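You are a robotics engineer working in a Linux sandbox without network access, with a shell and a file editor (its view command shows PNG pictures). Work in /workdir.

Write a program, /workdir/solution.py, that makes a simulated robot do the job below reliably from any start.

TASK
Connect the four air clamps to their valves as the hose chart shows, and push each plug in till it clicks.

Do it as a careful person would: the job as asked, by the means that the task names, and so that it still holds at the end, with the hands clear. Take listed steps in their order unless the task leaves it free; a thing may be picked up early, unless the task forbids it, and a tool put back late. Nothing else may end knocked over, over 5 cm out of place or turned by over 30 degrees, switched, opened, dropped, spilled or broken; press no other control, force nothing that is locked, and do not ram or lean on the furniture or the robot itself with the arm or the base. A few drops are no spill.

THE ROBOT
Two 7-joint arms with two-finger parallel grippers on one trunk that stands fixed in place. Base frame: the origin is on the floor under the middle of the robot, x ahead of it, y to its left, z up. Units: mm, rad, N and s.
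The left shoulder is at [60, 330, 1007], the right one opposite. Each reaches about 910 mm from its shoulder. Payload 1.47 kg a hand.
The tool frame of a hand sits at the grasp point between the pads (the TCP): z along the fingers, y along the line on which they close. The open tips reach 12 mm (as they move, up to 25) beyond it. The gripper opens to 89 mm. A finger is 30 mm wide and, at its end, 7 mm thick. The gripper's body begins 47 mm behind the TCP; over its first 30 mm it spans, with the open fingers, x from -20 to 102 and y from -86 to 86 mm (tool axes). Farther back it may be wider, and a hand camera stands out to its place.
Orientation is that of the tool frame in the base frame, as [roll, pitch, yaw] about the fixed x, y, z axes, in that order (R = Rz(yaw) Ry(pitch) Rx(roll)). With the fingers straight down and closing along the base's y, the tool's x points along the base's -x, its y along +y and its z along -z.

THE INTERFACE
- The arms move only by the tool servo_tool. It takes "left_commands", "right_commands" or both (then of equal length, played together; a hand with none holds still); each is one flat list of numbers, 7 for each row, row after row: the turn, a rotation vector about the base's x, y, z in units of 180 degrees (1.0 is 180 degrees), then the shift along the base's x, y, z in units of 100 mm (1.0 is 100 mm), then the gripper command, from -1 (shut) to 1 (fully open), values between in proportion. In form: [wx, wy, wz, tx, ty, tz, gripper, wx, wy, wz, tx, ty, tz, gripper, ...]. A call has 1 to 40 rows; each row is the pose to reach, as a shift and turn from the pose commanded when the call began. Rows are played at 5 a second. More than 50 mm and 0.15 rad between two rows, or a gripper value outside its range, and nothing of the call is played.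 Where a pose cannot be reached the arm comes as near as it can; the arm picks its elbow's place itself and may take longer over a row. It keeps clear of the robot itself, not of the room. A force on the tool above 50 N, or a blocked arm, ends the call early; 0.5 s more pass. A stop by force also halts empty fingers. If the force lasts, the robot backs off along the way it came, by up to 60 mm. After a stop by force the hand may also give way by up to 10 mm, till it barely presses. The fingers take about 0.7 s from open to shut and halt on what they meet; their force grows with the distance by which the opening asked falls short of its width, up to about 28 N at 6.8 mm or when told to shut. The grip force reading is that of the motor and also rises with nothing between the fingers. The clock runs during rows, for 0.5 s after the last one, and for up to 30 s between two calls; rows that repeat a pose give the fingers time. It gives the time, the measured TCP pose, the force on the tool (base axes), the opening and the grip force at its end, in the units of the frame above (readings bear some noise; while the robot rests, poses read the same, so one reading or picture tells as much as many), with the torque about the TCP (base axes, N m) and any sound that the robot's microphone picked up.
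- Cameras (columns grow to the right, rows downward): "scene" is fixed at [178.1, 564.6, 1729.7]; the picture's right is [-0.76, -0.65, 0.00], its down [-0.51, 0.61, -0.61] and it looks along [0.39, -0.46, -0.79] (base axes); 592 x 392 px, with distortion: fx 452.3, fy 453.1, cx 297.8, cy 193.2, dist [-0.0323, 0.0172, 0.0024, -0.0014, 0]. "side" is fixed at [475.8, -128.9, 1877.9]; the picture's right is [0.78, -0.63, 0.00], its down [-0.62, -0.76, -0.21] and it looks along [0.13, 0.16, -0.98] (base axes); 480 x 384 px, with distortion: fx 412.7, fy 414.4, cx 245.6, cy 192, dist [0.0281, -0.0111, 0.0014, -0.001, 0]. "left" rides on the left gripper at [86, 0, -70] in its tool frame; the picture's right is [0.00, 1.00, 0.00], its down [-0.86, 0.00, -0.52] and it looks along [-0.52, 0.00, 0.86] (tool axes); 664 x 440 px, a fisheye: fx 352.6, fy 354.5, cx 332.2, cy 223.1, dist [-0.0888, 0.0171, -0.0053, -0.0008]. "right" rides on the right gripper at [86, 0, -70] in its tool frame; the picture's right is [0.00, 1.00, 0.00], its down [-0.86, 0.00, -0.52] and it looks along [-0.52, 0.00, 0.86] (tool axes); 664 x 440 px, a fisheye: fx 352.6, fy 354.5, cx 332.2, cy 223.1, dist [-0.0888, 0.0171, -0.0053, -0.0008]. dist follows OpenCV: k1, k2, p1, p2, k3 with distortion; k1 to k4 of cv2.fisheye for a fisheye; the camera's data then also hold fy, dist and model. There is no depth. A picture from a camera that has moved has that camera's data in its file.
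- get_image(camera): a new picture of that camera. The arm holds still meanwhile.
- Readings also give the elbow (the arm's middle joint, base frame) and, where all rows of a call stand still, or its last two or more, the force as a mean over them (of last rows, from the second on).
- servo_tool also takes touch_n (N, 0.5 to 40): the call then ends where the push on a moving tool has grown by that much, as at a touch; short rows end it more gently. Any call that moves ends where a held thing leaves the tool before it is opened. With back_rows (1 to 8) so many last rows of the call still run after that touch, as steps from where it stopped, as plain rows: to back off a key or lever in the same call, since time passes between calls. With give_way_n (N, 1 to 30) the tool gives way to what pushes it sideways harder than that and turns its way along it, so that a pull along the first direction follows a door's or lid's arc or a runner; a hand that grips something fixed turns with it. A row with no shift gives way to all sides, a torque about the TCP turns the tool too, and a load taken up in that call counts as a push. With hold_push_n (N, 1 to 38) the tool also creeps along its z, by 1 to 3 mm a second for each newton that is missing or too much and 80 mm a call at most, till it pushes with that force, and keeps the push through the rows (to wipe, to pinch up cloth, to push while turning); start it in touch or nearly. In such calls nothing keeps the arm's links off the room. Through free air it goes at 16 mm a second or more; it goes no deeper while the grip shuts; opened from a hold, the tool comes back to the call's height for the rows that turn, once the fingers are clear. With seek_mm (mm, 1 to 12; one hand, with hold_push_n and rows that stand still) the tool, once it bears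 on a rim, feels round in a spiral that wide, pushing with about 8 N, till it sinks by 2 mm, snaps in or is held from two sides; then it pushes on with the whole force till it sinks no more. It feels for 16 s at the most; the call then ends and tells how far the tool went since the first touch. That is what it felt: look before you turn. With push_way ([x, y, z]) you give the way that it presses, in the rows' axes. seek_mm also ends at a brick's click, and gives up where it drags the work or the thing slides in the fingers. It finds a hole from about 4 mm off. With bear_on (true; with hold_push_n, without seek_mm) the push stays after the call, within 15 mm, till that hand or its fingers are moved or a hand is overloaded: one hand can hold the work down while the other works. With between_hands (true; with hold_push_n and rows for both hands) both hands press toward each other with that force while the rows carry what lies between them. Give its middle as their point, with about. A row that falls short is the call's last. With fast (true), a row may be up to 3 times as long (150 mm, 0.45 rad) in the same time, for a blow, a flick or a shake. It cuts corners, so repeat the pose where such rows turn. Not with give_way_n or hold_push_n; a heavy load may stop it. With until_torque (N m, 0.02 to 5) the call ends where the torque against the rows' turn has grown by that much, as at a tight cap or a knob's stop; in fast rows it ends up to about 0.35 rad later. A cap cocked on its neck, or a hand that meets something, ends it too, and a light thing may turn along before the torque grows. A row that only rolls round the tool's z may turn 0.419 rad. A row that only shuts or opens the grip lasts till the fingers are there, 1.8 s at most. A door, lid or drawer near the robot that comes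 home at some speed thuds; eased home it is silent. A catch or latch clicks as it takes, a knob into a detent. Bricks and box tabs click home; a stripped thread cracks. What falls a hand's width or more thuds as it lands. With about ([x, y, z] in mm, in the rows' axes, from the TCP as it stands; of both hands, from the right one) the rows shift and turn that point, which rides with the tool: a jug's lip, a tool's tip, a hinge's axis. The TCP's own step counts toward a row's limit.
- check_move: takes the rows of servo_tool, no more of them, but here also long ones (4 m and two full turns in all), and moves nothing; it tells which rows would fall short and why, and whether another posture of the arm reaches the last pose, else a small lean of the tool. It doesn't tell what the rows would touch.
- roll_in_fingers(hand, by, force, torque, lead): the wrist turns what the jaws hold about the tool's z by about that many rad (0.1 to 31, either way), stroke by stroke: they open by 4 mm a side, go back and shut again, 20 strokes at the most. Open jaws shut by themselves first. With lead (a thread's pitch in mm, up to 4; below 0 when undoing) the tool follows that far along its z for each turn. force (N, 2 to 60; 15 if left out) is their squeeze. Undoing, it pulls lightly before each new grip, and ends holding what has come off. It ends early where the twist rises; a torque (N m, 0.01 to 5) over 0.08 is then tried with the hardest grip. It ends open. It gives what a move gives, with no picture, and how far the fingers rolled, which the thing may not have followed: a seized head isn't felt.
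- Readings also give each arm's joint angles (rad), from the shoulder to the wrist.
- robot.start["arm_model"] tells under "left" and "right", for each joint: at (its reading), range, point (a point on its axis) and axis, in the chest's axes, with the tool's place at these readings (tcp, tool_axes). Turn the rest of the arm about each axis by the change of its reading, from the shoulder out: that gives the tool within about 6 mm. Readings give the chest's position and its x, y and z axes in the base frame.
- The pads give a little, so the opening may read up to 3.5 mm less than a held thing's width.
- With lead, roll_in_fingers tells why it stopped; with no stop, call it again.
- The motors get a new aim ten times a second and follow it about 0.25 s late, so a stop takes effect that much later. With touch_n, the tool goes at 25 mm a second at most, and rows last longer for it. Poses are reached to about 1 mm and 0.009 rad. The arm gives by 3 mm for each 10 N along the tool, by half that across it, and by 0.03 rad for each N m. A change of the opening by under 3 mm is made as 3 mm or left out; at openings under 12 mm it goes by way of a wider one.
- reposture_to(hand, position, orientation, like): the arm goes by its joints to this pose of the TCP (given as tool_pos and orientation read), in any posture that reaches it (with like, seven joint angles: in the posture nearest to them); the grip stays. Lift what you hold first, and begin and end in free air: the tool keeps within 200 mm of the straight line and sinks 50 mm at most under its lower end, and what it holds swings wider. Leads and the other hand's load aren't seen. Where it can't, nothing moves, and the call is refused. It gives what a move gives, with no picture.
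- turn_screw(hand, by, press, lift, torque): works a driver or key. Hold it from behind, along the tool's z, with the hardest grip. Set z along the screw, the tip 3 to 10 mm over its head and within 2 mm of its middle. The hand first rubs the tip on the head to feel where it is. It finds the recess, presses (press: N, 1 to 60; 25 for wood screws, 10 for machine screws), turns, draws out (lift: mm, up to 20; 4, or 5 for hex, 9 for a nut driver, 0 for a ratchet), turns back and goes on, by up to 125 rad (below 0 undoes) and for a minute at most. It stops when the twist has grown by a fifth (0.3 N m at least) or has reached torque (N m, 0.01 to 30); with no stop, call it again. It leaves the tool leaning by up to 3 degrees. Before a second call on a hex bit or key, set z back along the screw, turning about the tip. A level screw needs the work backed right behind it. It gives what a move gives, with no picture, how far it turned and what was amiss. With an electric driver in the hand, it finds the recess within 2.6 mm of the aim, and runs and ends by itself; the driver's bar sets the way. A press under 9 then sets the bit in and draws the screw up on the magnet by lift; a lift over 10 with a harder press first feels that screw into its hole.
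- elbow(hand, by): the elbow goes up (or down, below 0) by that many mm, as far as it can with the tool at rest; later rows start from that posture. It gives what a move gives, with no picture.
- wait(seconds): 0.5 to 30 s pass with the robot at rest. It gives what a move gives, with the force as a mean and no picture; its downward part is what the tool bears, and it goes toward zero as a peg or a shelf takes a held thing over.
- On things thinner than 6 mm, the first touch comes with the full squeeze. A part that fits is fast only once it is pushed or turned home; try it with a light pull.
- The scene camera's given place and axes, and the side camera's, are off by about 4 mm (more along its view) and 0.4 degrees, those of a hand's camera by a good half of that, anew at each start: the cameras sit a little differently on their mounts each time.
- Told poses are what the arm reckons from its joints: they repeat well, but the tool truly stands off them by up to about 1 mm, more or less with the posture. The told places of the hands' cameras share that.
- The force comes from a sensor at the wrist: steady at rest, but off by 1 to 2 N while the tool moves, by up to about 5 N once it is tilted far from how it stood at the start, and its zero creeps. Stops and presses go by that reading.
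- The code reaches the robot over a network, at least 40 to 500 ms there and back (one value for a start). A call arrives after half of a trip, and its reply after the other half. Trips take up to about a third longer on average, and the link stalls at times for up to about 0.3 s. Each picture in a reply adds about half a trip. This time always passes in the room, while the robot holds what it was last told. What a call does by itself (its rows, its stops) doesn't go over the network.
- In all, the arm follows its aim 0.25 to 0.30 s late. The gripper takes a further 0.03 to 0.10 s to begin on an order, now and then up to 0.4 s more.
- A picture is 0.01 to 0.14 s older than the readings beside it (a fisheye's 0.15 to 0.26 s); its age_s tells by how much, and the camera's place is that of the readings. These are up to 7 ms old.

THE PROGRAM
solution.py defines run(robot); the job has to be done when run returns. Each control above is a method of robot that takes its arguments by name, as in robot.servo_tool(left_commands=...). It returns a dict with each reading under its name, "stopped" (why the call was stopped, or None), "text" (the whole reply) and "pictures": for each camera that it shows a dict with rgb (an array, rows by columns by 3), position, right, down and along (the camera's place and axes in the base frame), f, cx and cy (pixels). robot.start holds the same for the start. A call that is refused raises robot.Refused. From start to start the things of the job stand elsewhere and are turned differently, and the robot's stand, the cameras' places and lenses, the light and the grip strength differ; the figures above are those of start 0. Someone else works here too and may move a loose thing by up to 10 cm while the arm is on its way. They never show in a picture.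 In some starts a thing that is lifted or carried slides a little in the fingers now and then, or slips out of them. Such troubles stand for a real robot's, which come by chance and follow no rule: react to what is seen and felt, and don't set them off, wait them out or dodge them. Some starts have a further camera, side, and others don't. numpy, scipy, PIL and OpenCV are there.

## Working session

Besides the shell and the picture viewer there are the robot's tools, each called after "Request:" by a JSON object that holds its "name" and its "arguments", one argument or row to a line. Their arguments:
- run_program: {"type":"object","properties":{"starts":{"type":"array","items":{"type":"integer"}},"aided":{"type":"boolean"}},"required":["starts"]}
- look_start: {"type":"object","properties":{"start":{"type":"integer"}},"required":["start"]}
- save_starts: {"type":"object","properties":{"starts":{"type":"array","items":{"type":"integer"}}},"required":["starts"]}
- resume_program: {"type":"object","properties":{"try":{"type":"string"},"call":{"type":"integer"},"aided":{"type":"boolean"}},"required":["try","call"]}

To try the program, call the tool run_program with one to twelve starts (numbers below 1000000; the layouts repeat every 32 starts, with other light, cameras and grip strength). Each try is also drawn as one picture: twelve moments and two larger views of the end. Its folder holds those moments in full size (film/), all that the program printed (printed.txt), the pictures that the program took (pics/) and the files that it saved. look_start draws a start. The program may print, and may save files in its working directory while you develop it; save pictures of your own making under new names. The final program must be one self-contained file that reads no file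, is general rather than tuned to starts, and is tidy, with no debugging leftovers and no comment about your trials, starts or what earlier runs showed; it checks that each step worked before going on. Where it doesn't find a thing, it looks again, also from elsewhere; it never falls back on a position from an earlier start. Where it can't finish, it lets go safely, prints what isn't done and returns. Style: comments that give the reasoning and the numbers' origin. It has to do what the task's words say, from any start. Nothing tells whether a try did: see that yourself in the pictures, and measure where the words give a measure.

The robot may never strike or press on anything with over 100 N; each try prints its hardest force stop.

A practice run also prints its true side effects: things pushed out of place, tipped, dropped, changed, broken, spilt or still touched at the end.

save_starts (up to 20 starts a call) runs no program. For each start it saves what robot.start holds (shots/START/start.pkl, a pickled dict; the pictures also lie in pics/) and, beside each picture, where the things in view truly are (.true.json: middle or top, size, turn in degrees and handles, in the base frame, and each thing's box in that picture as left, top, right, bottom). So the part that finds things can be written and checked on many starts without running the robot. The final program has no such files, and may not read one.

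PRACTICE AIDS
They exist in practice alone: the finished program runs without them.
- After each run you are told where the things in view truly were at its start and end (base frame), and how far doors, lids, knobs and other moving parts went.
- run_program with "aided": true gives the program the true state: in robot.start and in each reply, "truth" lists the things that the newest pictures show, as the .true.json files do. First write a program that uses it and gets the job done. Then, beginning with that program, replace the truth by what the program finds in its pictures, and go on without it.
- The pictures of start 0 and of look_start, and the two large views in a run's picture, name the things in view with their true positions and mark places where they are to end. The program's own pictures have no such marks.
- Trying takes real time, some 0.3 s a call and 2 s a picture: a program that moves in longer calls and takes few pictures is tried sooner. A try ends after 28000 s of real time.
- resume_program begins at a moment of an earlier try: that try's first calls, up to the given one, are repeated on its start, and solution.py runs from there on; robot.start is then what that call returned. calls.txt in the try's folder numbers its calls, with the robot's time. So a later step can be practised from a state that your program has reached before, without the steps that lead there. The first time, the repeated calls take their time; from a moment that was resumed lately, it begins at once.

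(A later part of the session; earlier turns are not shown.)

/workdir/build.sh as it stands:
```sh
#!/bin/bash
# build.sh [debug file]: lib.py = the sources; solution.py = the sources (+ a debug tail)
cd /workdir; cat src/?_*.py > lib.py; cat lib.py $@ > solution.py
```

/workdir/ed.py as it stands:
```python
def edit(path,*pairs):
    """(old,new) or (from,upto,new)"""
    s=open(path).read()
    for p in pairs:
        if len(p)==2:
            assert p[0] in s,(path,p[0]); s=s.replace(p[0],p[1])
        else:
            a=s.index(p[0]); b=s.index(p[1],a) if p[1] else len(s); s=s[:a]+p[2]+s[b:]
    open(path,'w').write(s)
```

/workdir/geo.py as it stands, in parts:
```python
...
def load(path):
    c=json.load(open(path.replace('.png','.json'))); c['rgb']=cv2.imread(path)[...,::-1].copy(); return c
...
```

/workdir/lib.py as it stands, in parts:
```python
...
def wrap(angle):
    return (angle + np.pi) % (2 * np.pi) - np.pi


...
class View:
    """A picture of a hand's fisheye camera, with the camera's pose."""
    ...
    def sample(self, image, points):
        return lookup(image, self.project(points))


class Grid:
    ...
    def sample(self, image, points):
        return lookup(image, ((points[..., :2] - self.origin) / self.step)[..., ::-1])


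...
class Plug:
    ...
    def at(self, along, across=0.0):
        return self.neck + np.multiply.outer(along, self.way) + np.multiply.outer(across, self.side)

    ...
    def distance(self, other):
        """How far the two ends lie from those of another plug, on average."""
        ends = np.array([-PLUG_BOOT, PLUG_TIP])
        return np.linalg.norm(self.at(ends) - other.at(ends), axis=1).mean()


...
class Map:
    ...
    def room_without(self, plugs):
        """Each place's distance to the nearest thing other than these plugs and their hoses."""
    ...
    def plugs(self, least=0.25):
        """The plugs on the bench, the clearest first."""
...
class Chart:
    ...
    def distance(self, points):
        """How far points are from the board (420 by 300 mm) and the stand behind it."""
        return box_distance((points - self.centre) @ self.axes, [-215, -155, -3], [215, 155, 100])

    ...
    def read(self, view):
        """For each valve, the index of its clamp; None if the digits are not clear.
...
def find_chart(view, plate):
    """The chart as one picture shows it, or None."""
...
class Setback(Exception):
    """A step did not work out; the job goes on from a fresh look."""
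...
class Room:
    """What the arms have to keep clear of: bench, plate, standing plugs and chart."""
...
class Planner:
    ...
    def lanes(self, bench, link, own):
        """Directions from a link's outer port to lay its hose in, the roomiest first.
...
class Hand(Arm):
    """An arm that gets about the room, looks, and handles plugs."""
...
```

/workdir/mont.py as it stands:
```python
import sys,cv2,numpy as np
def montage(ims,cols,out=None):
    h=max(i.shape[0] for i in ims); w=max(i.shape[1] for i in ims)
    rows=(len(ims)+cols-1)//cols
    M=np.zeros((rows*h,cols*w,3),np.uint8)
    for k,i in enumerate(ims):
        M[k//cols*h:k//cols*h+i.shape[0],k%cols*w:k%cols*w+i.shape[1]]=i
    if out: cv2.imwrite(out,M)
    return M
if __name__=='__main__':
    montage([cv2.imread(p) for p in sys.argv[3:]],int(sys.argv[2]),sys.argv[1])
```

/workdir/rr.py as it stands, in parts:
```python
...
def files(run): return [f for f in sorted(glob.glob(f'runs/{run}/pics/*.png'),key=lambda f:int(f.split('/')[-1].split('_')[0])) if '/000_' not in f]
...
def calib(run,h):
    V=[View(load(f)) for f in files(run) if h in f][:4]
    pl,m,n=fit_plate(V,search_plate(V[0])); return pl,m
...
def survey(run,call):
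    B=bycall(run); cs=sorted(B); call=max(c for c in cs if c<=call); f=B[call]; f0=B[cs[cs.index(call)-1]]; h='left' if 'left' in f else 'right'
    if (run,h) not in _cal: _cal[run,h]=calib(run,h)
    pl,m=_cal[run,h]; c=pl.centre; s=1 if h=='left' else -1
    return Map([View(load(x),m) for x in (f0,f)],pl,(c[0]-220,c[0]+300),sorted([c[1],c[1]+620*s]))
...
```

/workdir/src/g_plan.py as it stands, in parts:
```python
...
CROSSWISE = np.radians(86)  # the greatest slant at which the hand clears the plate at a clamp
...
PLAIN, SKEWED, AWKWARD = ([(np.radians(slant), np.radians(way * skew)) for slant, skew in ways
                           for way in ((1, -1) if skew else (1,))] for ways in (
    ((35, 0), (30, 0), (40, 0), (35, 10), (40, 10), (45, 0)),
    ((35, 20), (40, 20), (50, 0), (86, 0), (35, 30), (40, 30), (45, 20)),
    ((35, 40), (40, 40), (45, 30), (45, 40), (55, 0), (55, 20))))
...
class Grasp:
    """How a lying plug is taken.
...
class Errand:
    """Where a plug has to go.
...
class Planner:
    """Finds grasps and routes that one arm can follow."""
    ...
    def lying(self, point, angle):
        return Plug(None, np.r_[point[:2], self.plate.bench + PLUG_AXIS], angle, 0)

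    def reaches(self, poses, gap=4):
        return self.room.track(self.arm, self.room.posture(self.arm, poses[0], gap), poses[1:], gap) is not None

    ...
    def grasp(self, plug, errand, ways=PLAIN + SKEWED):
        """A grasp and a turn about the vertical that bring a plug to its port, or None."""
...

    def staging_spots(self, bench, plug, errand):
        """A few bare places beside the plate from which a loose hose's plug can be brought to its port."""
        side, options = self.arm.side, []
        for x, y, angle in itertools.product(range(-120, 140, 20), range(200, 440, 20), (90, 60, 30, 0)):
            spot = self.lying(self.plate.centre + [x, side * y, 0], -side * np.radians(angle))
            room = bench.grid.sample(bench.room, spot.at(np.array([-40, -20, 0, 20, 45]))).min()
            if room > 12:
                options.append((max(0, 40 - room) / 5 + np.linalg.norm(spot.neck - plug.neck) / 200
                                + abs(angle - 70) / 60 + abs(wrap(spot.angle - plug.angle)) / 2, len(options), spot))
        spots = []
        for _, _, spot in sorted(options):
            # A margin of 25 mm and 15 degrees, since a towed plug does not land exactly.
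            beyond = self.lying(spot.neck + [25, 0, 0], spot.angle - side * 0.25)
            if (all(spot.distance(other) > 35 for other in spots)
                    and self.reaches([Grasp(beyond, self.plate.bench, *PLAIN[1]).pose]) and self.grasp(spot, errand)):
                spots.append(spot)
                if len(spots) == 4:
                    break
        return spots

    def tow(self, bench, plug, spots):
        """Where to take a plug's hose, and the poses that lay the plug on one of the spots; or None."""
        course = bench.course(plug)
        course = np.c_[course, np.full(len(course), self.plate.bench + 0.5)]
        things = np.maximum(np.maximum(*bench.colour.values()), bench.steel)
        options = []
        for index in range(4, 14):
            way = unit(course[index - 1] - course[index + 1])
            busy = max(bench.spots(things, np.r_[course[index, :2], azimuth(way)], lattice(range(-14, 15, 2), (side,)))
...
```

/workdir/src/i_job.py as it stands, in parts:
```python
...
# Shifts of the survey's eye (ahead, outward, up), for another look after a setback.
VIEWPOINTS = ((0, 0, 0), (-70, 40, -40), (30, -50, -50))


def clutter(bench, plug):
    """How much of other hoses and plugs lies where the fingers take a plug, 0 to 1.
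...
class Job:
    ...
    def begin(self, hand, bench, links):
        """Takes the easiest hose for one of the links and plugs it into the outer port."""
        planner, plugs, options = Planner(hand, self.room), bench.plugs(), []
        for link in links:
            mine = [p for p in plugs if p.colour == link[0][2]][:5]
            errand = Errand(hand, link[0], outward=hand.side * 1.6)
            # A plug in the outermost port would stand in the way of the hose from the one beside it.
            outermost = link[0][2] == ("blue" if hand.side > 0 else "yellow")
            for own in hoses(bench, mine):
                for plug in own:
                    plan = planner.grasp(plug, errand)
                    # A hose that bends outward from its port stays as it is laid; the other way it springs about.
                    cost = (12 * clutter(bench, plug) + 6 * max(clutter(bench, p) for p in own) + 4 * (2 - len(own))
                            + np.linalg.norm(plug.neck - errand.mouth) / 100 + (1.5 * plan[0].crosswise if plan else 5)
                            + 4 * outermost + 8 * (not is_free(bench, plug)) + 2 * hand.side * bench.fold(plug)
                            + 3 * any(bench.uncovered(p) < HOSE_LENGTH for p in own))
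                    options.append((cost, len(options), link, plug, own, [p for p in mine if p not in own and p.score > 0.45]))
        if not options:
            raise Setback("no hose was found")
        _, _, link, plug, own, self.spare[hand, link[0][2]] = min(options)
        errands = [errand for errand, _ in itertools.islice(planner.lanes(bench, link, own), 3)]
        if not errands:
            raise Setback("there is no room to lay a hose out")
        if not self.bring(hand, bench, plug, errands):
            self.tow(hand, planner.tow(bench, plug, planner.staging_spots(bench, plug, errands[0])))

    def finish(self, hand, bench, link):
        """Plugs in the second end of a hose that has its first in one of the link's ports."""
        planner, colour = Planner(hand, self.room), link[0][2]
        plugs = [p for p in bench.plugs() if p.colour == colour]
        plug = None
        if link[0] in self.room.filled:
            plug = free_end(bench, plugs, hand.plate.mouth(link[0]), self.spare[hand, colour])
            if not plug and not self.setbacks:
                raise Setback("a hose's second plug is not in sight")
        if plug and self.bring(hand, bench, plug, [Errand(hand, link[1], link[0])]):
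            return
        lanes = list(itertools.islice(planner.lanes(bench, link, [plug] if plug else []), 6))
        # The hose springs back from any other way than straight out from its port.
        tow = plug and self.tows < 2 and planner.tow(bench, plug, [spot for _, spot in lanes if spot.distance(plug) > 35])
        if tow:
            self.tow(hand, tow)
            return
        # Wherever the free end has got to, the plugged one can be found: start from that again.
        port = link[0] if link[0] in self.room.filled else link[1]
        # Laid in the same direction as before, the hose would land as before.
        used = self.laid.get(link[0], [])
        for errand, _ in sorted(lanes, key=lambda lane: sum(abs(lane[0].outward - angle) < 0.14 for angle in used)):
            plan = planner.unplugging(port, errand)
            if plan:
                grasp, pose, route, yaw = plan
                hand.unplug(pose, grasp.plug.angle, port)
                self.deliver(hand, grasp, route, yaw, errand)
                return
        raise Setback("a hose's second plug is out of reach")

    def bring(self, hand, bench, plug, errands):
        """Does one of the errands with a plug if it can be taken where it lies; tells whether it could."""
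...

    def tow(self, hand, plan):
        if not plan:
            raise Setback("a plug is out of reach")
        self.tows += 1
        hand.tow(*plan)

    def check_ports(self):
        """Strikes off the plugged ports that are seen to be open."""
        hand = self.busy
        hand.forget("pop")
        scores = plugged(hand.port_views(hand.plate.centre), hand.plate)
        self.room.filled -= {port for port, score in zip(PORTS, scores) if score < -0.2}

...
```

```bash
cd /workdir && cat mm.py rr.py; python3 mm.py v/a.png 2 030_start80:268 030_start80:608; grep -n -A8 "#608" runs/030_start80/log.txt | cut -c1-250 | head -30
```

```text
# mm.py out cols run:call ... : saved survey maps
import sys,glob,cv2
from mont import montage
ims=[]
for a in sys.argv[3:]:
    run,c=a.split(':'); f=min(glob.glob(f'runs/{run}/m_*.jpg'),key=lambda f:abs(int(f[-8:-4])-int(c))); im=cv2.imread(f)
    im=cv2.resize(im,None,fx=.62,fy=.62,interpolation=cv2.INTER_AREA); cv2.putText(im,run[9:],(5,30),0,.5,(0,0,255),1); ims.append(im)
montage(ims,int(sys.argv[2]),sys.argv[1])
# offline helpers for runs
import glob,json,re,numpy as np,cv2
from geo import load
import lib
from lib import *
np.set_printoptions(precision=2,suppress=True,linewidth=170)
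def files(run): return [f for f in sorted(glob.glob(f'runs/{run}/pics/*.png'),key=lambda f:int(f.split('/')[-1].split('_')[0])) if '/000_' not in f]
def bycall(run):
    c=[int(l.split()[0]) for l in open(f'runs/{run}/calls.txt') if 'get_image' in l]
    return dict(zip(c,files(run)))
def calib(run,h):
    V=[View(load(f)) for f in files(run) if h in f][:4]
    pl,m,n=fit_plate(V,search_plate(V[0])); return pl,m
_cal={}
def survey(run,call):
    B=bycall(run); cs=sorted(B); call=max(c for c in cs if c<=call); f=B[call]; f0=B[cs[cs.index(call)-1]]; h='left' if 'left' in f else 'right'
    if (run,h) not in _cal: _cal[run,h]=calib(run,h)
    pl,m=_cal[run,h]; c=pl.centre; s=1 if h=='left' else -1
    return Map([View(load(x),m) for x in (f0,f)],pl,(c[0]-220,c[0]+300),sorted([c[1],c[1]+620*s]))
def draw(m,k=1.):
    im=np.uint8(np.clip(m.rgb*1.2,0,255))[...,::-1].copy(); im=cv2.resize(im,None,fx=k,fy=k,interpolation=cv2.INTER_CUBIC)[::-1,::-1].copy(); H,W=im.shape[:2]
    def px(p): g=((np.asarray(p)[:2]-m.grid.origin)/m.grid.step+.5)*k; return (int(round(W-g[1]-.5)),int(round(H-g[0]-.5)))
    return im,px
660: 933.8 #608 > begin r . ((V4b C3b))
661: 933.8 #608 plugs (b(850,-251,117|0.91) b(817,-268,117|0.77))
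662: 933.8 #608 < hoses = ((b(850,-251,117|0.91) b(817,-268,117|0.77)))
663: 933.8 #608 clutter 0.00 u 345
664: 933.8 #608 < bring r . b(850,-251,117|0.91) (EV4b@-93 EV4b@-98 EV4b@-103) = False
665: 933.8 #608 < staging_spots  = (s(728,-281,60|0.00) s(748,-341,60|0.00) s(708,-321,60|0.00) s(688,-281,60|0.00))
666: 933.8 #608 ! begin a plug is out of reach
667: 933.8 #608 PRINT trying again: a plug is out of reach
668- 936.7 #609     servo 2 [ 688.1 -322.8  971.8] F [-0.6 -0.4 -0.5] w 20.4 q [-0.2  0.7 -0.1  1.2  0.7  1.5 -2. ]   
669- 938.4 #610     repos 0 [ 636.9 -416.   961.9] F [-0.3 -0.8 -0.4] w 20.4 q [ 0.2  0.3 -0.5  1.8  0.4  0.9 -2. ]   
670- 939.3 #611     servo 1 [ 636.3 -415.6  960.7] F [-0.1 -0.3 -0.5] w 20.4 q [ 0.2  0.3 -0.5  1.8  0.4  0.9 -2. ]   
671- 941.1 #612     servo 2 [ 636.3 -415.7  960.8] F [-0.1 -0.4 -0.5] w 88.8 q [ 0.2  0.3 -0.5  1.8  0.4  0.9 -2. ]   
672- 944.9 #615     servo 6 [ 643.7 -346.6  934. ] F [-0.9 -0.3 -0.8] w 88.8 q [-0.1  0.5 -0.3  1.7  1.   1.4 -2.4]   
673- 946.1 #617 > begin r . ((V4b C3b))
674- 946.1 #617 plugs (b(849,-250,118|0.95) b(816,-269,116|0.94))
675- 946.1 #617 < hoses = ((b(849,-250,118|0.95) b(816,-269,116|0.94)))
```

View /workdir/v/a.png

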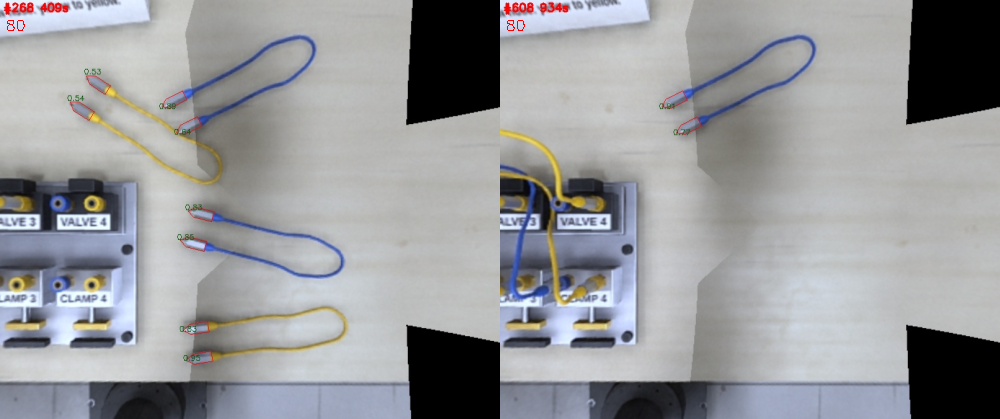

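```bash
cd /workdir && for s in 76 77 78 79 81 82; do echo "== $s"; python3 lg.py 030_start$s | cut -c1-200; done
```

```text
== 76

  70 #49 B l >C1y/35 rg y(707,255,-100|0.74) 
 141 #100 F l >V3y/35s-10 rg y(693,273,102|0.70) 
 228 #158 B l >C1b/35 rg b(627,255,-109|0.89) 
 303 #213 F l >V3b/35 b(642,310,115|0.82) 
 378 #259 B r >C4b/40s-10 rg b(702,-291,114|0.83) 
 450 #311 F r >V2b/40 rg b(677,-306,-105|0.88) 
 540 #373 B r >C4y/35 rg y(599,-294,64|0.77) 
 614 #428 F r >V2y/35 rg y(637,-334,-120|0.71) 
 706 #488 B r >V4b/35s-10f167 ?/-22 rg b(889,-268,56|0.77) 
 784 #545 F r c0.97 b(488,-194,-177|0.51) C3b- TOW
 812 #562 F r >C3b/86 b(632,-291,-151|0.81) 
 870 #601 B r >V4y/40f167 ?/-22 ?/7 rg y(812,-138,68|0.65) 
 948 #659 F r >C3y/86f167 y(714,-346,-123|0.74) 
1011 #701 B l >V1b/35s30f193 5.3/-16 b(835,114,-95|0.83) 
1069 #743 F l >C2b/35s-10 rg b(702,326,107|0.77) 
1158 #801 B l >V1y/35s30f193 ?/-22 x ?/7 rg 11.1/23 NOTHOME x x x x x x x x !plug did not go in
1351 #962 B l >V1y/35s-10f193 ?/-22 y(673,379,111|0.75) 
1424 #1007 F l >C2y/86 y(690,271,172|0.66)  CHK(16,0.5)
== 77

  85 #49 B l >C1y/35 rg y(704,227,-93|0.80) 
 175 #102 F l >V3y/35s-10 y(670,280,109|0.60) 
 262 #147 B l >C1b/35 rg b(614,220,-65|0.83) 
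 348 #198 F l >V3b/35 rg b(647,318,113|0.76) 
 459 #261 B r >C4y/35f160 rg y(586,-291,65|0.77) 
 553 #317 F r t6 >V2y/35f167 y(595,-340,-132|0.79) 
 636 #359 B r >C4b/35 rg b(685,-276,98|0.77) 
 726 #413 F r t3 >V2b/40 rg b(638,-307,-121|0.85) 
 830 #472 B r >V4y/35s-30f160 ?/-22 ?/13 rg y(811,-187,101|0.66) 
 924 #528 F r >C3y/35s20 y(687,-339,-122|0.78) 
1008 #573 B r >V4b/35f167 rg b(828,-287,54|0.68) 
1106 #633 F r t1 >C3b/86 b(710,-300,-129|0.67) 
1184 #676 B l >V1y/35s30f193 y(835,269,-95|0.80) 
1257 #717 F l >C2y/86 y(701,259,129|0.64) 
1331 #759 B l >V1b/35s20f193 b(822,103,-90|0.65) 
1402 #799 F l >C2b/35s-10 rg b(692,334,110|0.62)  CHK(16,0.5)
== 78

  79 #49 B l >C1y/35 y(685,235,-85|0.87) 
 148 #89 F l >V3y/40 y(670,283,107|0.67) 
 227 #133 B l >C1b/35 b(583,245,-88|0.91) 
 294 #173 F l >V3b/35 b(636,313,118|0.76) 
 379 #218 B r >C4b/35 rg b(706,-241,92|0.83) 
 464 #271 F r >V2b/35s10 rg b(662,-307,-115|0.76) 
 568 #331 B r >C4y/35 rg y(768,-310,79|0.69) 
 655 #385 F r >V2y/40 rg y(683,-337,-108|0.82) 
 757 #445 B r >V4b/35s-30f167 ?/-22 x ?/13 rg b(844,-328,86|0.84) 
 865 #514 F r >C3b/86 b(712,-310,-122|0.69) 
 937 #555 B r >V4y/35f167 ?/8 rg y(624,-283,83|0.86) 
1034 #613 F r t0 >C3y/86f167 x x x x -4.2/4 rg -17.2/-7 rg NOTHOME ?/-20 x x x x x [thud#762] [left the#762] !plug did not go in
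1264 #772 F r t1 >C3y/86f167 y(634,-245,-171|0.84) 
1342 #817 B l >V1y/35s30f200 5.0/-17 y(816,125,-97|0.65) 
1412 #859 F l >C2y/86 -3.2/-25 y(654,259,141|0.77) 
1482 #899 B l >V1b/35s20f193 b(768,203,-106|0.76) 
1553 #941 F l >C2b/40s-20 b(711,322,118|0.75)  CHK(16,0.6)
== 79

  62 #49 B l >C1y/35 rg y(692,233,-103|0.78) 
 136 #103 F l >V3y/35s-10 rg y(666,274,108|0.78) 
 230 #166 B l >C1b/35 rg b(568,236,-110|0.81) 
 301 #218 F l >V3b/40 [force#246] b(635,304,118|0.75) 
 365 #258 B r u193 >C4b/35 rg b(687,-271,81|0.86) 
 440 #311 F r c0.47 u19 b(678,-260,-113|0.72) V2b- TOW [left the#317] !right arm fell short of a pose (stoppe
 470 #327 F r fe=None UNPLUG [pop#333] >C4b/35 CHK(5,-0.4)
 544 #375 F r c0.59 b(651,-320,-108|0.63) V2b- TOW
 578 #391 F r >V2b/40s10f160 -3.2/-25 ?/10 rg b(590,-296,-147|0.75) 
 667 #453 B r y(625,-325,-160|0.77) C4y@-88- TOW
 698 #469 B r y(872,-201,99|0.83) C4y@-83- TOW
 724 #485 B r >C4y/40 rg y(714,-328,96|0.60) 
 795 #537 F r >V2y/35s30 3.8/-18 y(632,-393,-154|0.58) 
 866 #580 B r t0 >V4b/35s-30f167 b(806,-288,95|0.67) 
 927 #622 F r >C3b/35 rg b(759,-368,-85|0.81) 
1011 #679 B r c0.47 y(563,-302,102|0.63) V4y@-93- TOW
1034 #695 B r >V4y/35f167 rg y(560,-321,139|0.77) 
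1110 #752 F r >C3y/40s30 2.8/-19 rg y(770,-318,-102|0.61) 
1201 #810 B l u185 >V1b/35s30f193 -2.7/-25 b(825,123,-103|0.78) 
1262 #853 F l c0.50 b(724,327,114|0.65) C2b- TOW
1293 #869 F l >C2b/86 b(646,291,148|0.84) 
1355 #911 B l >V1y/35f193 ?/13 rg y(766,374,-64|0.66) 
1428 #967 F l >C2y/86 y(725,277,123|0.64)  CHK(16,0.2)
== 81

  72 #49 B l >C1y/35 rg y(697,244,-82|0.78) 
 148 #102 F l >V3y/35s-10 rg y(677,268,108|0.70) 
 242 #160 B l >C1b/35 b(621,223,-91|0.87) 
 303 #201 F l >V3b/35 rg b(636,306,117|0.80) 
 400 #264 B r >C4b/35 rg b(698,-309,86|0.79) 
 479 #318 F r >V2b/35s10 b(657,-304,-115|0.79) 
 557 #364 B r >C4y/35 y(586,-256,91|0.76) 
 618 #404 F r >V2y/40 rg y(644,-327,-119|0.78) 
 708 #462 B r u175 >V4y/35s-30f167 ?/-23 0.1/11 NOTHOME x x ?/11 rg -10.7/2 rg !shut 0.0 mm t
 857 #573 B r >V4b/35f167 ?/13 rg b(787,-320,54|0.64) 
 942 #631 F r c0.40 u153 b(701,-341,-115|0.88) C3b- TOW
 976 #647 F r u162 >C3b/86 b(636,-296,-161|0.85) 
1040 #688 B r y(669,-358,-144|0.79) V4y@-93- TOW
1074 #704 B r >V4y/35f167 y(599,-310,110|0.73) 
1141 #748 F r >C3y/86f167 y(702,-259,-63|0.84) 
1213 #792 B l >V1b/35s30f193 ?/-22 b(842,159,-98|0.84) 
1277 #834 F l >C2b/86 b(724,322,117|0.78) 
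1342 #876 B l y(870,252,-100|0.86) V1y@93- TOW [left the#882] !left arm fell short of a pose (stopped
1372 #892 B l c0.80 y(835,237,-67|0.87) V1y@93- TOW
1398 #909 B l >V1y/35f193 ?/-22 y(792,222,-34|0.70) 
1462 #950 F l fe=None !se's second plug is not in sight
1473 #959 F l c0.98 y(488,234,101|0.42) C2y- TOW
1509 #976 F l >C2y/35s-20 y(624,274,138|0.74)  CHK(16,0.1)
== 82

  57 #47 B r >C4b/35 rg b(694,-208,107|0.72) 
 126 #101 F r >V2b/35s20 rg b(640,-206,-118|0.85) 
 213 #162 B r >C4y/35s-20 y(778,-130,102|0.68) 
 271 #203 F r >V2y/35s10 y(655,-250,-114|0.78) 
 343 #251 B l >C1y/35 rg y(691,333,-94|0.86) 
 412 #304 F l >V3y/35 rg y(682,371,108|0.72) 
 496 #362 B l >C1b/35 rg b(614,328,-89|0.85) 
 568 #417 F l >V3b/35 rg b(647,418,112|0.72) 
 654 #477 B l >V1y/35s20f193 ?/-23 -7.7/4 rg y(871,369,-60|0.77) 
 730 #535 F l >C2y/86f193 y(717,364,123|0.62) 
 787 #576 B l >V1b/35s20f193 x ?/14 rg b(842,263,-78|0.80) 
 871 #644 F l >C2b/35s-20 3.8/-18 b(714,409,120|0.72) 
 941 #687 B r >V4b/35s-30f167 3.0/-19 ?/13 rg b(810,-68,101|0.73) 
1017 #748 F r >C3b/35s10 b(741,-270,-90|0.75) 
1084 #793 B r >V4y/35f167 rg y(587,-178,92|0.85) 
1155 #849 F r t1 >C3y/86 x x y(721,-246,-118|0.68)  CHK(16,0.5)
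```

```bash
cd /workdir && for s in 83 84 85 86 87; do echo "== $s"; python3 lg.py 030_start$s | cut -c1-200; done; grep -n -B6 -A3 "force\|above" runs/030_start79/log.txt runs/030_start84/log.txt | cut -c1-280
```

```text
== 83

  63 #49 B l >C1y/35s30f193 y(817,143,-102|0.68) 
 120 #90 F l fe=None !se's second plug is not in sight
 131 #99 F l fe=None UNPLUG [pop#105] >C1y/35 CHK(1,-0.6)
 201 #148 F l >V3y/35 x x y(618,304,110|0.72) 
 292 #217 B l t0 >C1b/35f193 rg b(590,204,-87|0.87) 
 361 #270 F l >V3b/35 rg b(601,314,125|0.82) 
 446 #329 B r >C4b/35s-20 b(814,-167,90|0.77) 
 502 #371 F r >V2b/35 b(616,-341,-87|0.68) 
 569 #417 B r >C4y/35 rg y(579,-269,87|0.78) 
 640 #473 F r >V2y/35 y(641,-338,-118|0.76) 
 706 #516 B r >V4b/35s-20f167 ?/12 rg b(795,-245,98|0.83) 
 779 #573 F r c0.91 b(701,-314,-121|0.68) C3b- TOW
 803 #589 F r >C3b/86 b(632,-290,-151|0.74) 
 862 #632 B r >V4y/35f167 rg y(717,-312,74|0.72) 
 936 #690 F r >C3y/35s20 rg y(740,-351,-108|0.67) 
1020 #748 B l >V1b/35f193 ?/12 rg b(716,215,-92|0.74) 
1092 #806 F l >C2b/86 b(712,314,119|0.68) 
1149 #847 B l >V1y/35s20f193 -5.7/8 rg y(848,248,-83|0.65) 
1222 #906 F l >C2y/35s-10 rg y(755,330,90|0.55)  CHK(16,0.3)
== 84

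  67 #51 B l >C1y/35 y(702,210,-83|0.67) 
 121 #91 F l >V3y/35s-10 [force#123] y(703,232,94|0.61) 
 198 #143 B l >C1b/35 b(628,205,-84|0.80) 
 251 #183 F l >V3b/35s-10 b(646,260,115|0.78) 
 322 #231 B r >C4b/35 rg b(699,-323,84|0.73) 
 392 #284 F r >V2b/40 rg b(653,-355,-118|0.79) 
 473 #344 B r >C4y/35 y(564,-334,110|0.72) 
 528 #384 F r >V2y/35 rg y(642,-418,-114|0.80) 
 613 #444 B r >V4y/35s-20f167 ?/-21 ?/14 rg y(818,-254,84|0.64) 
 689 #501 F r t1 >C3y/35s20 y(691,-397,-122|0.74) 
 753 #543 B r >V4b/35s-40f167 ?/-22 b(838,-361,100|0.75) 
 807 #582 F r >C3b/86f167 b(700,-350,-129|0.65) 
 868 #624 B l u189 >V1b/35s40f193 ?/12 rg b(836,44,-99|0.68) 
 947 #685 F l c0.81 b(754,282,107|0.66) C2b- TOW
 971 #701 F l >C2b/86 b(633,236,153|0.78) 
1029 #742 B l >V1y/35f193 y(786,242,-75|0.63) 
1088 #786 F l >C2y/86 y(719,233,119|0.64)  CHK(16,0.5)
== 85

  64 #51 B l >C1y/35 -5.2/7 rg y(701,183,-104|0.74) 
 134 #103 F l >V3y/35s-20 rg y(685,215,105|0.59) 
 221 #164 B l >C1b/35 -7.0/8 rg b(616,197,-107|0.89) 
 294 #220 F l >V3b/35s-10 rg b(638,254,117|0.75) 
 382 #282 B r >C4b/35 rg b(675,-353,86|0.76) 
 453 #334 F r >V2b/40 rg b(650,-358,-120|0.87) 
 534 #392 B r >C4y/35 rg y(590,-300,99|0.73) 
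 603 #445 F r >V2y/35 rg y(649,-390,-115|0.82) 
 690 #504 B r >V4b/35s-20f167 b(813,-238,87|0.76) 
 747 #546 F r >C3b/86f167 b(704,-348,-127|0.70) 
 804 #586 B r c0.72 y(635,-440,72|0.67) V4y@-98- TOW
 830 #602 B r >V4y/35f167 ?/-21 ?/12 rg y(706,-433,63|0.65) 
 905 #659 F r >C3y/35s20 rg y(689,-393,-125|0.79) 
 992 #717 B l >V1y/35s10f193 ?/13 rg y(768,142,-93|0.84) 
1068 #775 F l >C2y/40s-10 y(669,266,115|0.59) 
1136 #819 B l >V1b/35f193 b(819,70,-63|0.59) 
1192 #861 F l >C2b/86 b(716,264,118|0.71)  CHK(16,0.2)
== 86

  65 #49 B l >C1y/35 rg y(706,227,-86|0.83) 
 138 #104 F l >V3y/35s-10 y(688,265,104|0.69) 
 209 #150 B l >C1b/35 rg b(633,236,-90|0.93) 
 280 #204 F l >V3b/40 -5.5/8 rg b(643,304,117|0.74) 
 363 #262 B r >C4b/35 rg b(695,-306,77|0.69) 
 437 #318 F r >V2b/35s10 rg b(642,-308,-123|0.85) 
 526 #380 B r >C4y/35s-10 rg y(781,-249,84|0.63) 
 598 #434 F r >V2y/35 y(638,-341,-120|0.85) 
 667 #479 B r >V4b/35s-30f167 ?/-22 ?/12 rg b(823,-243,95|0.65) 
 749 #538 F r >C3b/35 rg b(762,-374,-80|0.72) 
 832 #595 B r >V4y/35f167 ?/-22 ?/12 rg y(578,-271,63|0.72) 
 908 #652 F r >C3y/35s20 y(741,-362,-109|0.64) 
 976 #695 B l >V1b/35s10f193 rg b(778,220,-92|0.79) 
1055 #753 F l >C2b/86 b(717,313,118|0.69) 
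1116 #794 B l y(871,254,-103|0.90) V1y@93- TOW
1142 #810 B l >V1y/35f193 -13.2/-2 rg y(812,210,-32|0.59) 
1219 #868 F l >C2y/86 y(683,279,129|0.65)  CHK(16,0.3)
== 87

  59 #49 B l >C1y/35 rg y(698,244,-93|0.74) 
 130 #105 F l >V3y/35s-10 rg y(662,281,112|0.74) 
 218 #167 B l >C1b/35 rg b(606,221,-74|0.79) 
 287 #222 F l >V3b/40 rg b(635,307,120|0.78) 
 370 #282 B r u151 >C4b/35 -6.5/8 rg b(678,-265,66|0.76) 
 437 #334 F r >V2b/35 b(643,-318,-116|0.80) 
 504 #378 B r >C4y/35 rg y(584,-290,117|0.78) 
 576 #434 F r >V2y/35 rg y(653,-336,-114|0.82) 
 662 #494 B r u126 >V4y/35s-30f167 y(800,-185,105|0.66) 
 718 #536 F r >C3y/86f167 y(739,-284,-110|0.92) 
 774 #575 B r >V4b/35f167 b(700,-377,79|0.78) 
 830 #618 F r >C3b/40s20 b(715,-323,-109|0.72) 
 896 #662 B l >V1y/35s30f193 2.8/-19 rg y(858,219,-85|0.84) 
 969 #720 F l >C2y/35s-10 y(691,327,107|0.65) 
1037 #764 B l >V1b/35s10f193 rg b(843,116,-71|0.66) 
1106 #820 F l >C2b/86 b(718,315,118|0.68)  CHK(16,0.7)
runs/030_start79/log.txt-253- 343.3 #241     servo 2 [689.7 -44.3 819.8] F [1.6 1.6 9.5] w 12.9 q [ 0.6  0.8  0.   1.5 -1.   0.5 -1.6]   
runs/030_start79/log.txt-254- 344.4 #242     servo 2 [689.7 -44.5 818.7] F [ 0.7  2.6 12. ] w 12.9 q [ 0.6  0.8  0.   1.5 -1.   0.5 -1.6]   
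runs/030_start79/log.txt-255- 344.4 #242 < seat  = [ 0.2  0.3 -0.1]
runs/030_start79/log.txt-256- 345.5 #243     servo 2 [689.7 -44.5 818.3] F [ 0.7  1.9 14.8] w 12.9 q [ 0.6  0.8  0.   1.5 -1.   0.5 -1.6]   
runs/030_start79/log.txt-257- 346.6 #244     servo 2 [689.2 -44.5 817. ] F [ 0.6  1.9 18.4] w 12.9 q [ 0.6  0.8  0.   1.5 -1.   0.5 -1.6]   
runs/030_start79/log.txt-258- 347.6 #245     servo 2 [688.9 -44.5 815.3] F [ 0.2  2.  18.8] w 12.9 q [ 0.6  0.8  0.   1.5 -1.   0.5 -1.6]   
runs/030_start79/log.txt:259: 348.9 #246     servo 2 [687.7 -44.4 809.9] F [2.3 0.3 0.9] w 11.5 q [ 0.6  0.8 -0.   1.5 -1.1  0.5 -1.6] stopped in row 2 (left hand): the force on the tool passed its limit at 50 N (the readings are from after the stop); the commanded pose is now th
runs/030_start79/log.txt-260- 348.9 #246 < press_home  = True
runs/030_start79/log.txt-261- 350.1 #247     servo 2 [687.8 -44.4 809.9] F [0.2 0.  0.1] w 22.3 q [ 0.6  0.8 -0.   1.5 -1.1  0.5 -1.6]   
runs/030_start79/log.txt-262- 352.0 #248     servo 6 [637.9 -48.9 898.7] F [ 0.   0.2 -0.4] w 22.3 q [ 0.6  0.6  0.1  1.7 -1.   0.6 -1.6]   
--
runs/030_start84/log.txt-116- 169.9 #118     servo 2 [ 690.5 -130.8  818.1] F [ 0.3  0.3 12.8] w 11.2 q [ 0.6  1.1  0.2  1.  -0.9  0.8 -1.8]   
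runs/030_start84/log.txt-117- 169.9 #118 < seat  = [ 0.7 -0.6  1.5]
runs/030_start84/log.txt-118- 170.9 #119     servo 2 [ 690.5 -130.6  817.6] F [ 0.   0.9 15.4] w 11.2 q [ 0.6  1.1  0.2  1.  -0.9  0.8 -1.8]   
runs/030_start84/log.txt-119- 171.9 #120     servo 2 [ 690.3 -130.6  816.7] F [ 0.9 -0.3 18.8] w 11.2 q [ 0.6  1.1  0.2  1.  -0.9  0.8 -1.8]   
runs/030_start84/log.txt-120- 172.9 #121     servo 2 [ 690.2 -130.5  816.4] F [ 1.4 -0.9 20.7] w 11.2 q [ 0.6  1.   0.2  1.1 -0.9  0.8 -1.8]   
runs/030_start84/log.txt-121- 173.9 #122     servo 2 [ 690.4 -130.7  816.2] F [ 2.2 -0.9 21.7] w 11.2 q [ 0.6  1.1  0.2  1.  -0.9  0.8 -1.8]   
runs/030_start84/log.txt:122: 175.0 #123     servo 2 [ 690.1 -130.7  811.9] F [ 1.5 -0.9  2.2] w 11.2 q [ 0.6  1.1  0.2  1.1 -0.9  0.8 -1.8] stopped in row 2 (left hand): the force on the tool passed its limit at 50 N (the readings are from after the stop); the commanded pose is 
runs/030_start84/log.txt-123- 176.0 #124     servo 2 [ 690.2 -130.8  811.9] F [0.7 0.1 5.7] w 11.2 q [ 0.6  1.1  0.2  1.  -0.9  0.8 -1.8]   
runs/030_start84/log.txt-124- 177.0 #125     servo 2 [ 690.1 -130.7  811.9] F [ 0.7 -0.5  8.9] w 11.2 q [ 0.6  1.1  0.2  1.  -0.9  0.8 -1.8]   
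runs/030_start84/log.txt-125- 178.0 #126     servo 2 [ 690.1 -130.7  811.8] F [ 0.1  0.3 12.7] w 11.2 q [ 0.6  1.1  0.2  1.1 -0.9  0.8 -1.8]   
```

```bash
cd /workdir && cat t26.py | head -40; cat res.py mkres.py
```

```text
# feasibility of skewed low grasps at the second plugs that were met
import re,glob,sys,pickle,numpy as np
from lib import *
P={'%s%d%s'%(p[0][0].upper(),p[1]+1,p[2][0]):p for p in PORTS}
other={'V3':'C1','V2':'C4','C2':'V1','C3':'V4'}
ys={0:80,1:-70,2:-70,3:-20,4:-20,5:-20,6:30,7:-120,8:30,9:-20,10:30,11:-120}
class R: start=pickle.load(open('shots/1/start.pkl','rb'))
room=Room(); H={n:Hand(R,n,room) for n in ('left','right')}; room.bench=741
for run in sorted(glob.glob('runs/028_*')):
    seen=set(); filled=set()
    for l in open(run+'/log.txt'):
        if 'errand' in l: filled.add(P[l.split()[3]])
        m=re.search(r'< bring (.) \. ([by])\((-?\d+),(-?\d+),(-?\d+)\|.*\(E(C[23][by])\) =',l)
        if not m or m[6] in seen: continue
        seen.add(m[6]); h=H['left' if m[1]=='l' else 'right']; h.plate=room.plate=Plate([668.5,ys[int(run[-2:])%32],794,0]); pl=Planner(h,room)
        a=P[other[m[6][:2]]+m[6][2]]; room.filled=filled-{P[m[6]]}; e=Errand(h,P[m[6]],a); p=pl.lying(np.array([float(m[3]),float(m[4])]),np.radians(float(m[5])))
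        s='--'
        for sk in (0,-10,-20,-30,-40,-50):
            g=pl.grasp(p,e,[(np.radians(sl),np.radians(sk)*h.side) for sl in (35,40,45,50)])
            if g: s='%.0f/%d'%(np.degrees(g[0].slant),sk); break
        d=p.neck-h.plate.mouth(a); print(run[-2:],m[6],'y%.0f r%.0f a%.0f h%.0f'%(h.side*h.plate.centre[1],np.hypot(*d[:2]),h.side*np.degrees(azimuth(d)),h.side*float(m[5])),s)


def _prep(j):
    for n, (pose, m) in {'left': ([667.5879397184765, -70.88817839259039, 794.2770763904331, -0.003381547206601261], [-0.0030520737885325108, 0.002702014326295125, -0.0030512695956027495, 1.4763087135225879, 0.5687315229588353, 1.796164258581414]), 'right': ([668.3280371907588, -69.53563944097166, 794.4567642451667, 0.0022145360164275564], [-0.001969015002717405, -0.0003318161894824337, -0.0006034243422096033, -1.3219457448816225, 1.4272710587353301, 0.7955291219179982])}.items():
        h = j.hands[n]; h.plate = j.room.plate = Plate(pose); h.mount = np.array(m); j.room.bench = h.plate.bench
        for c in COLOURS: j.spare[h, c] = []
    j.room.chart = Chart([0] * 5); j.room.chart.centre = np.array([983.0061858679799, -119.0320468330506, 874.9523958421946]); j.room.chart.axes = np.array([[-0.02784804893701873, -0.5213996324923619, 0.8528580828058272], [-0.9996121678783233, 0.014525595974096125, -0.023759648381150602], [0.0, -0.8531889768969282, -0.5216019264741769]])
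    j.room.filled = {('clamp', 0, 'yellow')}; j.share_out([1, 3, 0, 2])
    j.busy = min(j.hands.values(), key=lambda h: -h.pos[0])
Job.prepare = _prep
_st = Job.step; _N = [0]
def _step(j):
    _N[0] += 1
    if _N[0] > 3: raise KeyError('enough')
    _st(j)
Job.step = _step
_r2 = _run
def _run(robot):
    robot.start = dict({'arm_model': {'left': {'at': [1.06308, -0.39619, -0.38345, 2.04029, -0.14626, 1.47079, -2.4206], 'range': [[-3.05433, 3.05433], [-2.02458, 2.05949], [-3.05433, 3.05433], [-0.05236, 3.15905], [-3.05433, 3.05433], [-1.65806, 3.10669], [-3.05433, 3.05433]], 'point': [[60.0, 330.0, 0.0], [60.0, 330.0, 0.0], [5.0, 428.8, 270.3], [44.0, 399.1, 289.1], [313.1, 177.5, 331.8], [313.1, 177.5, 331.8], [370.3, 127.3, 234.9]], 'axis': [[0.0, 0.0, -1.0], [0.8738, 0.4862, 0.0], [0.1876, -0.3372, -0.9225], [0.6426, 0.7525, -0.1444], [-0.7474, 0.6571, 0.0982], [0.6603, 0.751, 0.0007], [-0.0017, 0.0006, 1.0]], 'slides': [False, False, False, False, False, False, False], 'tcp': [370.6, 127.2, 85.1], 'tool_axes': [[-1.0, 0.0003, -0.0017], [0.0003, 1.0, -0.0006], [0.0017, -0.0006, -1.0]]}, 'right': {'at': [1.30376, -0.75154, -0.7025, 2.10626, -0.45902, 1.64602, -2.42932], 'range': [[-3.05433, 3.05433], [-2.02458, 2.05949], [-3.05433, 3.05433], [-0.05236, 3.15905], [-3.05433, 3.05433], [-1.65806, 3.10669], [-3.05433, 3.05433]], 'point': [[60.0, -330.0, 0.0], [60.0, -330.0, 0.0], [7.2, -523.0, 214.1], [47.7, -503.7, 241.4], [324.5, -309.7, 336.5], [324.5, -309.7, 336.5], [382.1, -260.1, 239.5]], 'axis': [[0.0, 0.0, 1.0], [-0.9646, 0.2638, 0.0], [-0.1801, -0.6586, 0.7307], [-0.6116, 0.6567, 0.4412], [0.7545, 0.652, 0.0753], [-0.6538, 0.7566, -0.0008], [0.0006, -0.0005, -1.0]], 'slides': [False, False, False, False, False, False, False], 'tcp': [382.2, -260.2, 89.8], 'tool_axes':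 [[-1.0, -0.0004, -0.0006], [-0.0004, 1.0, -0.0005], [0.0006, -0.0005, -1.0]]}}, 'chest axes': [[1.0, -0.0004, 0.0], [0.0004, 1.0, 0.0], [0.0, 0.0, 1.0]], 'chest position': [-0.2, -0.1, 1007.1]}, **robot.start)
    try: _r2(robot)
    except KeyError as e:
        if e.args[0] != 'enough': raise
# mkres.py RUN CALL NSTEPS : writes res.py, a tail that takes up a run's state at a call
import sys,re,pickle
from rr import *
run,call,n=sys.argv[1],int(sys.argv[2]),int(sys.argv[3])
cal={h:calib(run,h) for h in ('left','right')}
V=[View(load(f),cal['right'][1]) for f in files(run) if 'right' in f]; ch=find_chart(V[4],cal['right'][0])
filled=set(); last=None; P={'%s%d%s'%(p[0][0].upper(),p[1]+1,p[2][0]):p for p in PORTS}
for l in open(f'runs/{run}/log.txt'):
    m=re.match(r' *[\d.]+ #(\d+) (.*)',l)
    if not m or int(m[1])>call: continue
    r=m[2]
    if r.startswith('errand'): last=P[r.split()[1]]
    if 'press_home' in r and r.endswith('True'): filled.add(last)
    if r.startswith('> unplug'): filled.discard(P[re.findall(r'[CV]\d[by]',r)[-1]] if re.findall(r'[CV]\d[by]',r) else last)
st=pickle.load(open('shots/%d/start.pkl'%(int(run.split('start')[1])%32),'rb'))
keep={k:st[k] for k in ('arm_model','chest axes','chest position')}
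keep=json.loads(json.dumps(keep,default=lambda a:a.tolist()))
open('res.py','w').write(f'''

def _prep(j):
    for n, (pose, m) in {({h:(np.r_[p.centre,azimuth(p.axes[:,0])].tolist(),m.tolist()) for h,(p,m) in cal.items()})}.items():
        h = j.hands[n]; h.plate = j.room.plate = Plate(pose); h.mount = np.array(m); j.room.bench = h.plate.bench
        for c in COLOURS: j.spare[h, c] = []
    j.room.chart = Chart([0] * 5); j.room.chart.centre = np.array({ch.centre.tolist()}); j.room.chart.axes = np.array({ch.axes.tolist()})
    j.room.filled = {filled or 'set()'}; j.share_out([1, 3, 0, 2])
    j.busy = min(j.hands.values(), key=lambda h: -h.pos[0])
Job.prepare = _prep
_st = Job.step; _N = [0]
def _step(j):
    _N[0] += 1
    if _N[0] > {n}: raise KeyError('enough')
    _st(j)
Job.step = _step
_r2 = _run
def _run(robot):
    robot.start = dict({keep}, **robot.start)
    try: _r2(robot)
    except KeyError as e:
        if e.args[0] != 'enough': raise
''')
print(len(filled))
```

```bash
cd /workdir && cat > /tmp/e2.py <<'EOF'
from ed import edit
edit('src/g_plan.py',
('    def staging_spots(', '    def tow(', '''    def staging_spots(self, bench, plug, errand, angles):
        """A few bare places beside the plate from which a loose hose's plug can be brought to its port.

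        At an angle of 0 degrees the plug points away from the robot, at 90 toward the plate.
        """
        side, options = self.arm.side, []
        for x, y, angle in itertools.product(range(-120, 140, 20), range(200, 440, 20), angles):
            spot = self.lying(self.plate.centre + [x, side * y, 0], -side * np.radians(angle))
            room = bench.grid.sample(bench.room, spot.at(np.array([-40, -20, 0, 20, 45]))).min()
            if room > 12:
                options.append((max(0, 40 - room) / 5 + np.linalg.norm(spot.neck - plug.neck) / 200
                                + abs(angle - 70) / 60 + abs(wrap(spot.angle - plug.angle)) / 2, len(options), spot))
        spots = []
        for _, _, spot in sorted(options):
            # A margin of 25 mm and 15 degrees, since a towed plug does not land exactly.
            beyond = Grasp(self.lying(spot.neck + [25, 0, 0], spot.angle - side * 0.25), self.plate.bench,
                           CROSSWISE if np.cos(spot.angle) < -0.1 else PLAIN[1][0])
            if (all(spot.distance(other) > 35 for other in spots)
                    and self.reaches([beyond.pose]) and self.grasp(spot, errand)):
                spots.append(spot)
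                if len(spots) == 4:
                    break
        return spots

'''))
EOF
PYTHONPATH=. python3 /tmp/e2.py && ./build.sh debug_tail.py && cat > t29.py <<'EOF'
# which far plugs can be taken or towed
import sys,pickle,time
from rr import *
from multiprocessing import Pool
class R: start=pickle.load(open('shots/1/start.pkl','rb'))
room=Room(); h=Hand(R,'right',room); room.bench=741
M=survey('030_start80',608); M.room[:]=np.where(M.on_plate,0,M.room_without(M.plugs()))
h.plate=room.plate=M.plate; pl=Planner(h,room)
V=[View(load(f),calib('030_start80','right')[1]) for f in files('030_start80') if 'right' in f]; room.chart=find_chart(V[4],M.plate); print(room.chart.centre)
M.course=lambda p:p.at(-12-5.*np.arange(42))[:,:2]
e=Errand(h,('valve',3,'blue'),outward=-1.5)
def job(a):
    x,y,ang=a; p=pl.lying(np.array([x,y*1.]),np.radians(ang))
    if pl.grasp(p,e,PLAIN+SKEWED+AWKWARD): return 'G'
    for k,angles in enumerate([(90,60,30,0),(120,),(150,),(180,)]):
        if pl.tow(M,p,pl.staging_spots(M,p,e,angles)): return 'tabc'[k]
    return '.'
t=time.time()
with Pool(4) as P:
  for y in (-150,-280,-420):
    for x in (800,850,900,940):
        print(x,y,''.join(P.map(job,[(x,y,a) for a in range(0,360,30)])),flush=True)
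print(time.time()-t)
EOF
nproc; python3 t29.py
python3 - <<'EOF'
import json,glob
for s in range(32):
    T={}
    for f in glob.glob(f'shots/{s}/pics/*.true.json'):
        d=json.load(open(f)); d=d['things'] if isinstance(d,dict) else d
        for t in d:
            if 'plug' in t['name'] and t['centre'][0]>815: T[tuple(map(round,t['centre'][:2]))]=1
    print(s,list(T),end=' | ')
EOF
```

```text
2
[994.63   9.95 874.15]
800 -150 GGGGGtttttGG
850 -150 GGGGtttttaGG
900 -150 GGGt......GG
940 -150 ttt........t
800 -280 GGGGtttttGGG
850 -280 GGGGaaaaaGGG
900 -280 GGGtaaaaaaGG
940 -280 ttt.......tt
800 -420 GGGGtttttGGG
850 -420 GGGGaaaaaGGG
900 -420 GGGaaa..atGG
940 -420 ttt.......tt
86.92124652862549
0 [(817, 205)] | 1 [] | 2 [(834, 77)] | 3 [] | 4 [(820, -144)] | 5 [(825, 138)] | 6 [(850, 169)] | 7 [] | 8 [(836, 182)] | 9 [] | 10 [(831, 146)] | 11 [(822, -4)] | 12 [(834, 103)] | 13 [(823, 92)] | 14 [] | 15 [(823, 113)] | 16 [] | 17 [(841, 150)] | 18 [(845, 253)] | 19 [] | 20 [(834, 34)] | 21 [(824, 61)] | 22 [] | 23 [(847, 106)] | 24 [] | 25 [] | 26 [] | 27 [(836, -120)] | 28 [] | 29 [(823, 164)] | 30 [] | 31 [(843, 179)] | 
```

```bash
cd /workdir && cat > /tmp/e3.py <<'EOF'
from ed import edit
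edit('src/i_job.py',
('''        if not options:
            raise Setback("no hose was found")''', '    def finish(', '''        for _, _, link, plug, own, self.spare[hand, link[0][2]] in sorted(options):
            errands = [errand for errand, _ in itertools.islice(planner.lanes(bench, link, own), 3)]
            if errands and (self.bring(hand, bench, plug, errands) or any(
                    self.tow(hand, bench, plug, planner.staging_spots(bench, plug, errands[0], angles))
                    for angles in STAGING_ANGLES)):
                return
        raise Setback("no hose was found within reach and with room to lay it out")

'''),
('''        tow = plug and self.tows < 2 and planner.tow(bench, plug, [spot for _, spot in lanes if spot.distance(plug) > 35])
        if tow:
            self.tow(hand, tow)
            return
''','''        if plug and self.tows < 2 and self.tow(hand, bench, plug, [spot for _, spot in lanes if spot.distance(plug) > 35]):
            return
'''),
('    def tow(self, hand, plan):', '    def check_ports', '''    def tow(self, hand, bench, plug, spots):
        """Tows a plug by its hose to one of the spots, if the arm can; tells whether it could."""
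        plan = spots and Planner(hand, self.room).tow(bench, plug, spots)
        if plan:
            self.tows += 1
            hand.tow(*plan)
        return bool(plan)

'''),
('''(30, -50, -50))
''', '''(30, -50, -50))
# Headings (degrees) to lay a towed plug in. A far one that points at the robot cannot be turned to the first ones.
STAGING_ANGLES = ((90, 60, 30, 0), (120,), (150,))
'''))
EOF
PYTHONPATH=. python3 /tmp/e3.py && python3 - <<'EOF'
import re
s=open('/workdir/src/i_job.py').read()
s=s.replace('''        for _, _, link, plug, own, self.spare[hand, link[0][2]] in sorted(options):
''','''        for _, _, link, plug, own, spare in sorted(options):
            self.spare[hand, link[0][2]] = spare
''')
open('/workdir/src/i_job.py','w').write(s)
EOF
grep -n "#60[0-4] " runs/030_start80/log.txt | cut -c1-150; python3 mkres.py 030_start80 599 3; ./build.sh debug_tail.py res.py
```

```text
655: 924.2 #600     servo 2 [555.3 -72.7 950. ] F [-0.5 -1.1 -0.6] w 21.6 q [ 0.2  0.1  0.3  2.2 -1.   0.5 -1.7]   
656: 926.5 #601     repos 0 [ 688.  -380.4 1004.1] F [-0.3 -0.5 -0.7] w 21.6 q [ 0.1  0.6 -0.3  1.1  0.3  1.5 -1.8]   
657: 927.5 #602     servo 1 [ 688.2 -380.6 1005.1] F [-0.4 -0.5 -0.6] w 21.6 q [ 0.1  0.6 -0.3  1.1  0.3  1.5 -1.8]   
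658: 929.1 #603     servo 2 [ 688.2 -380.6 1005. ] F [-0.6 -0.4 -0.5] w 88.4 q [ 0.1  0.6 -0.3  1.1  0.3  1.5 -1.8]   
10
```

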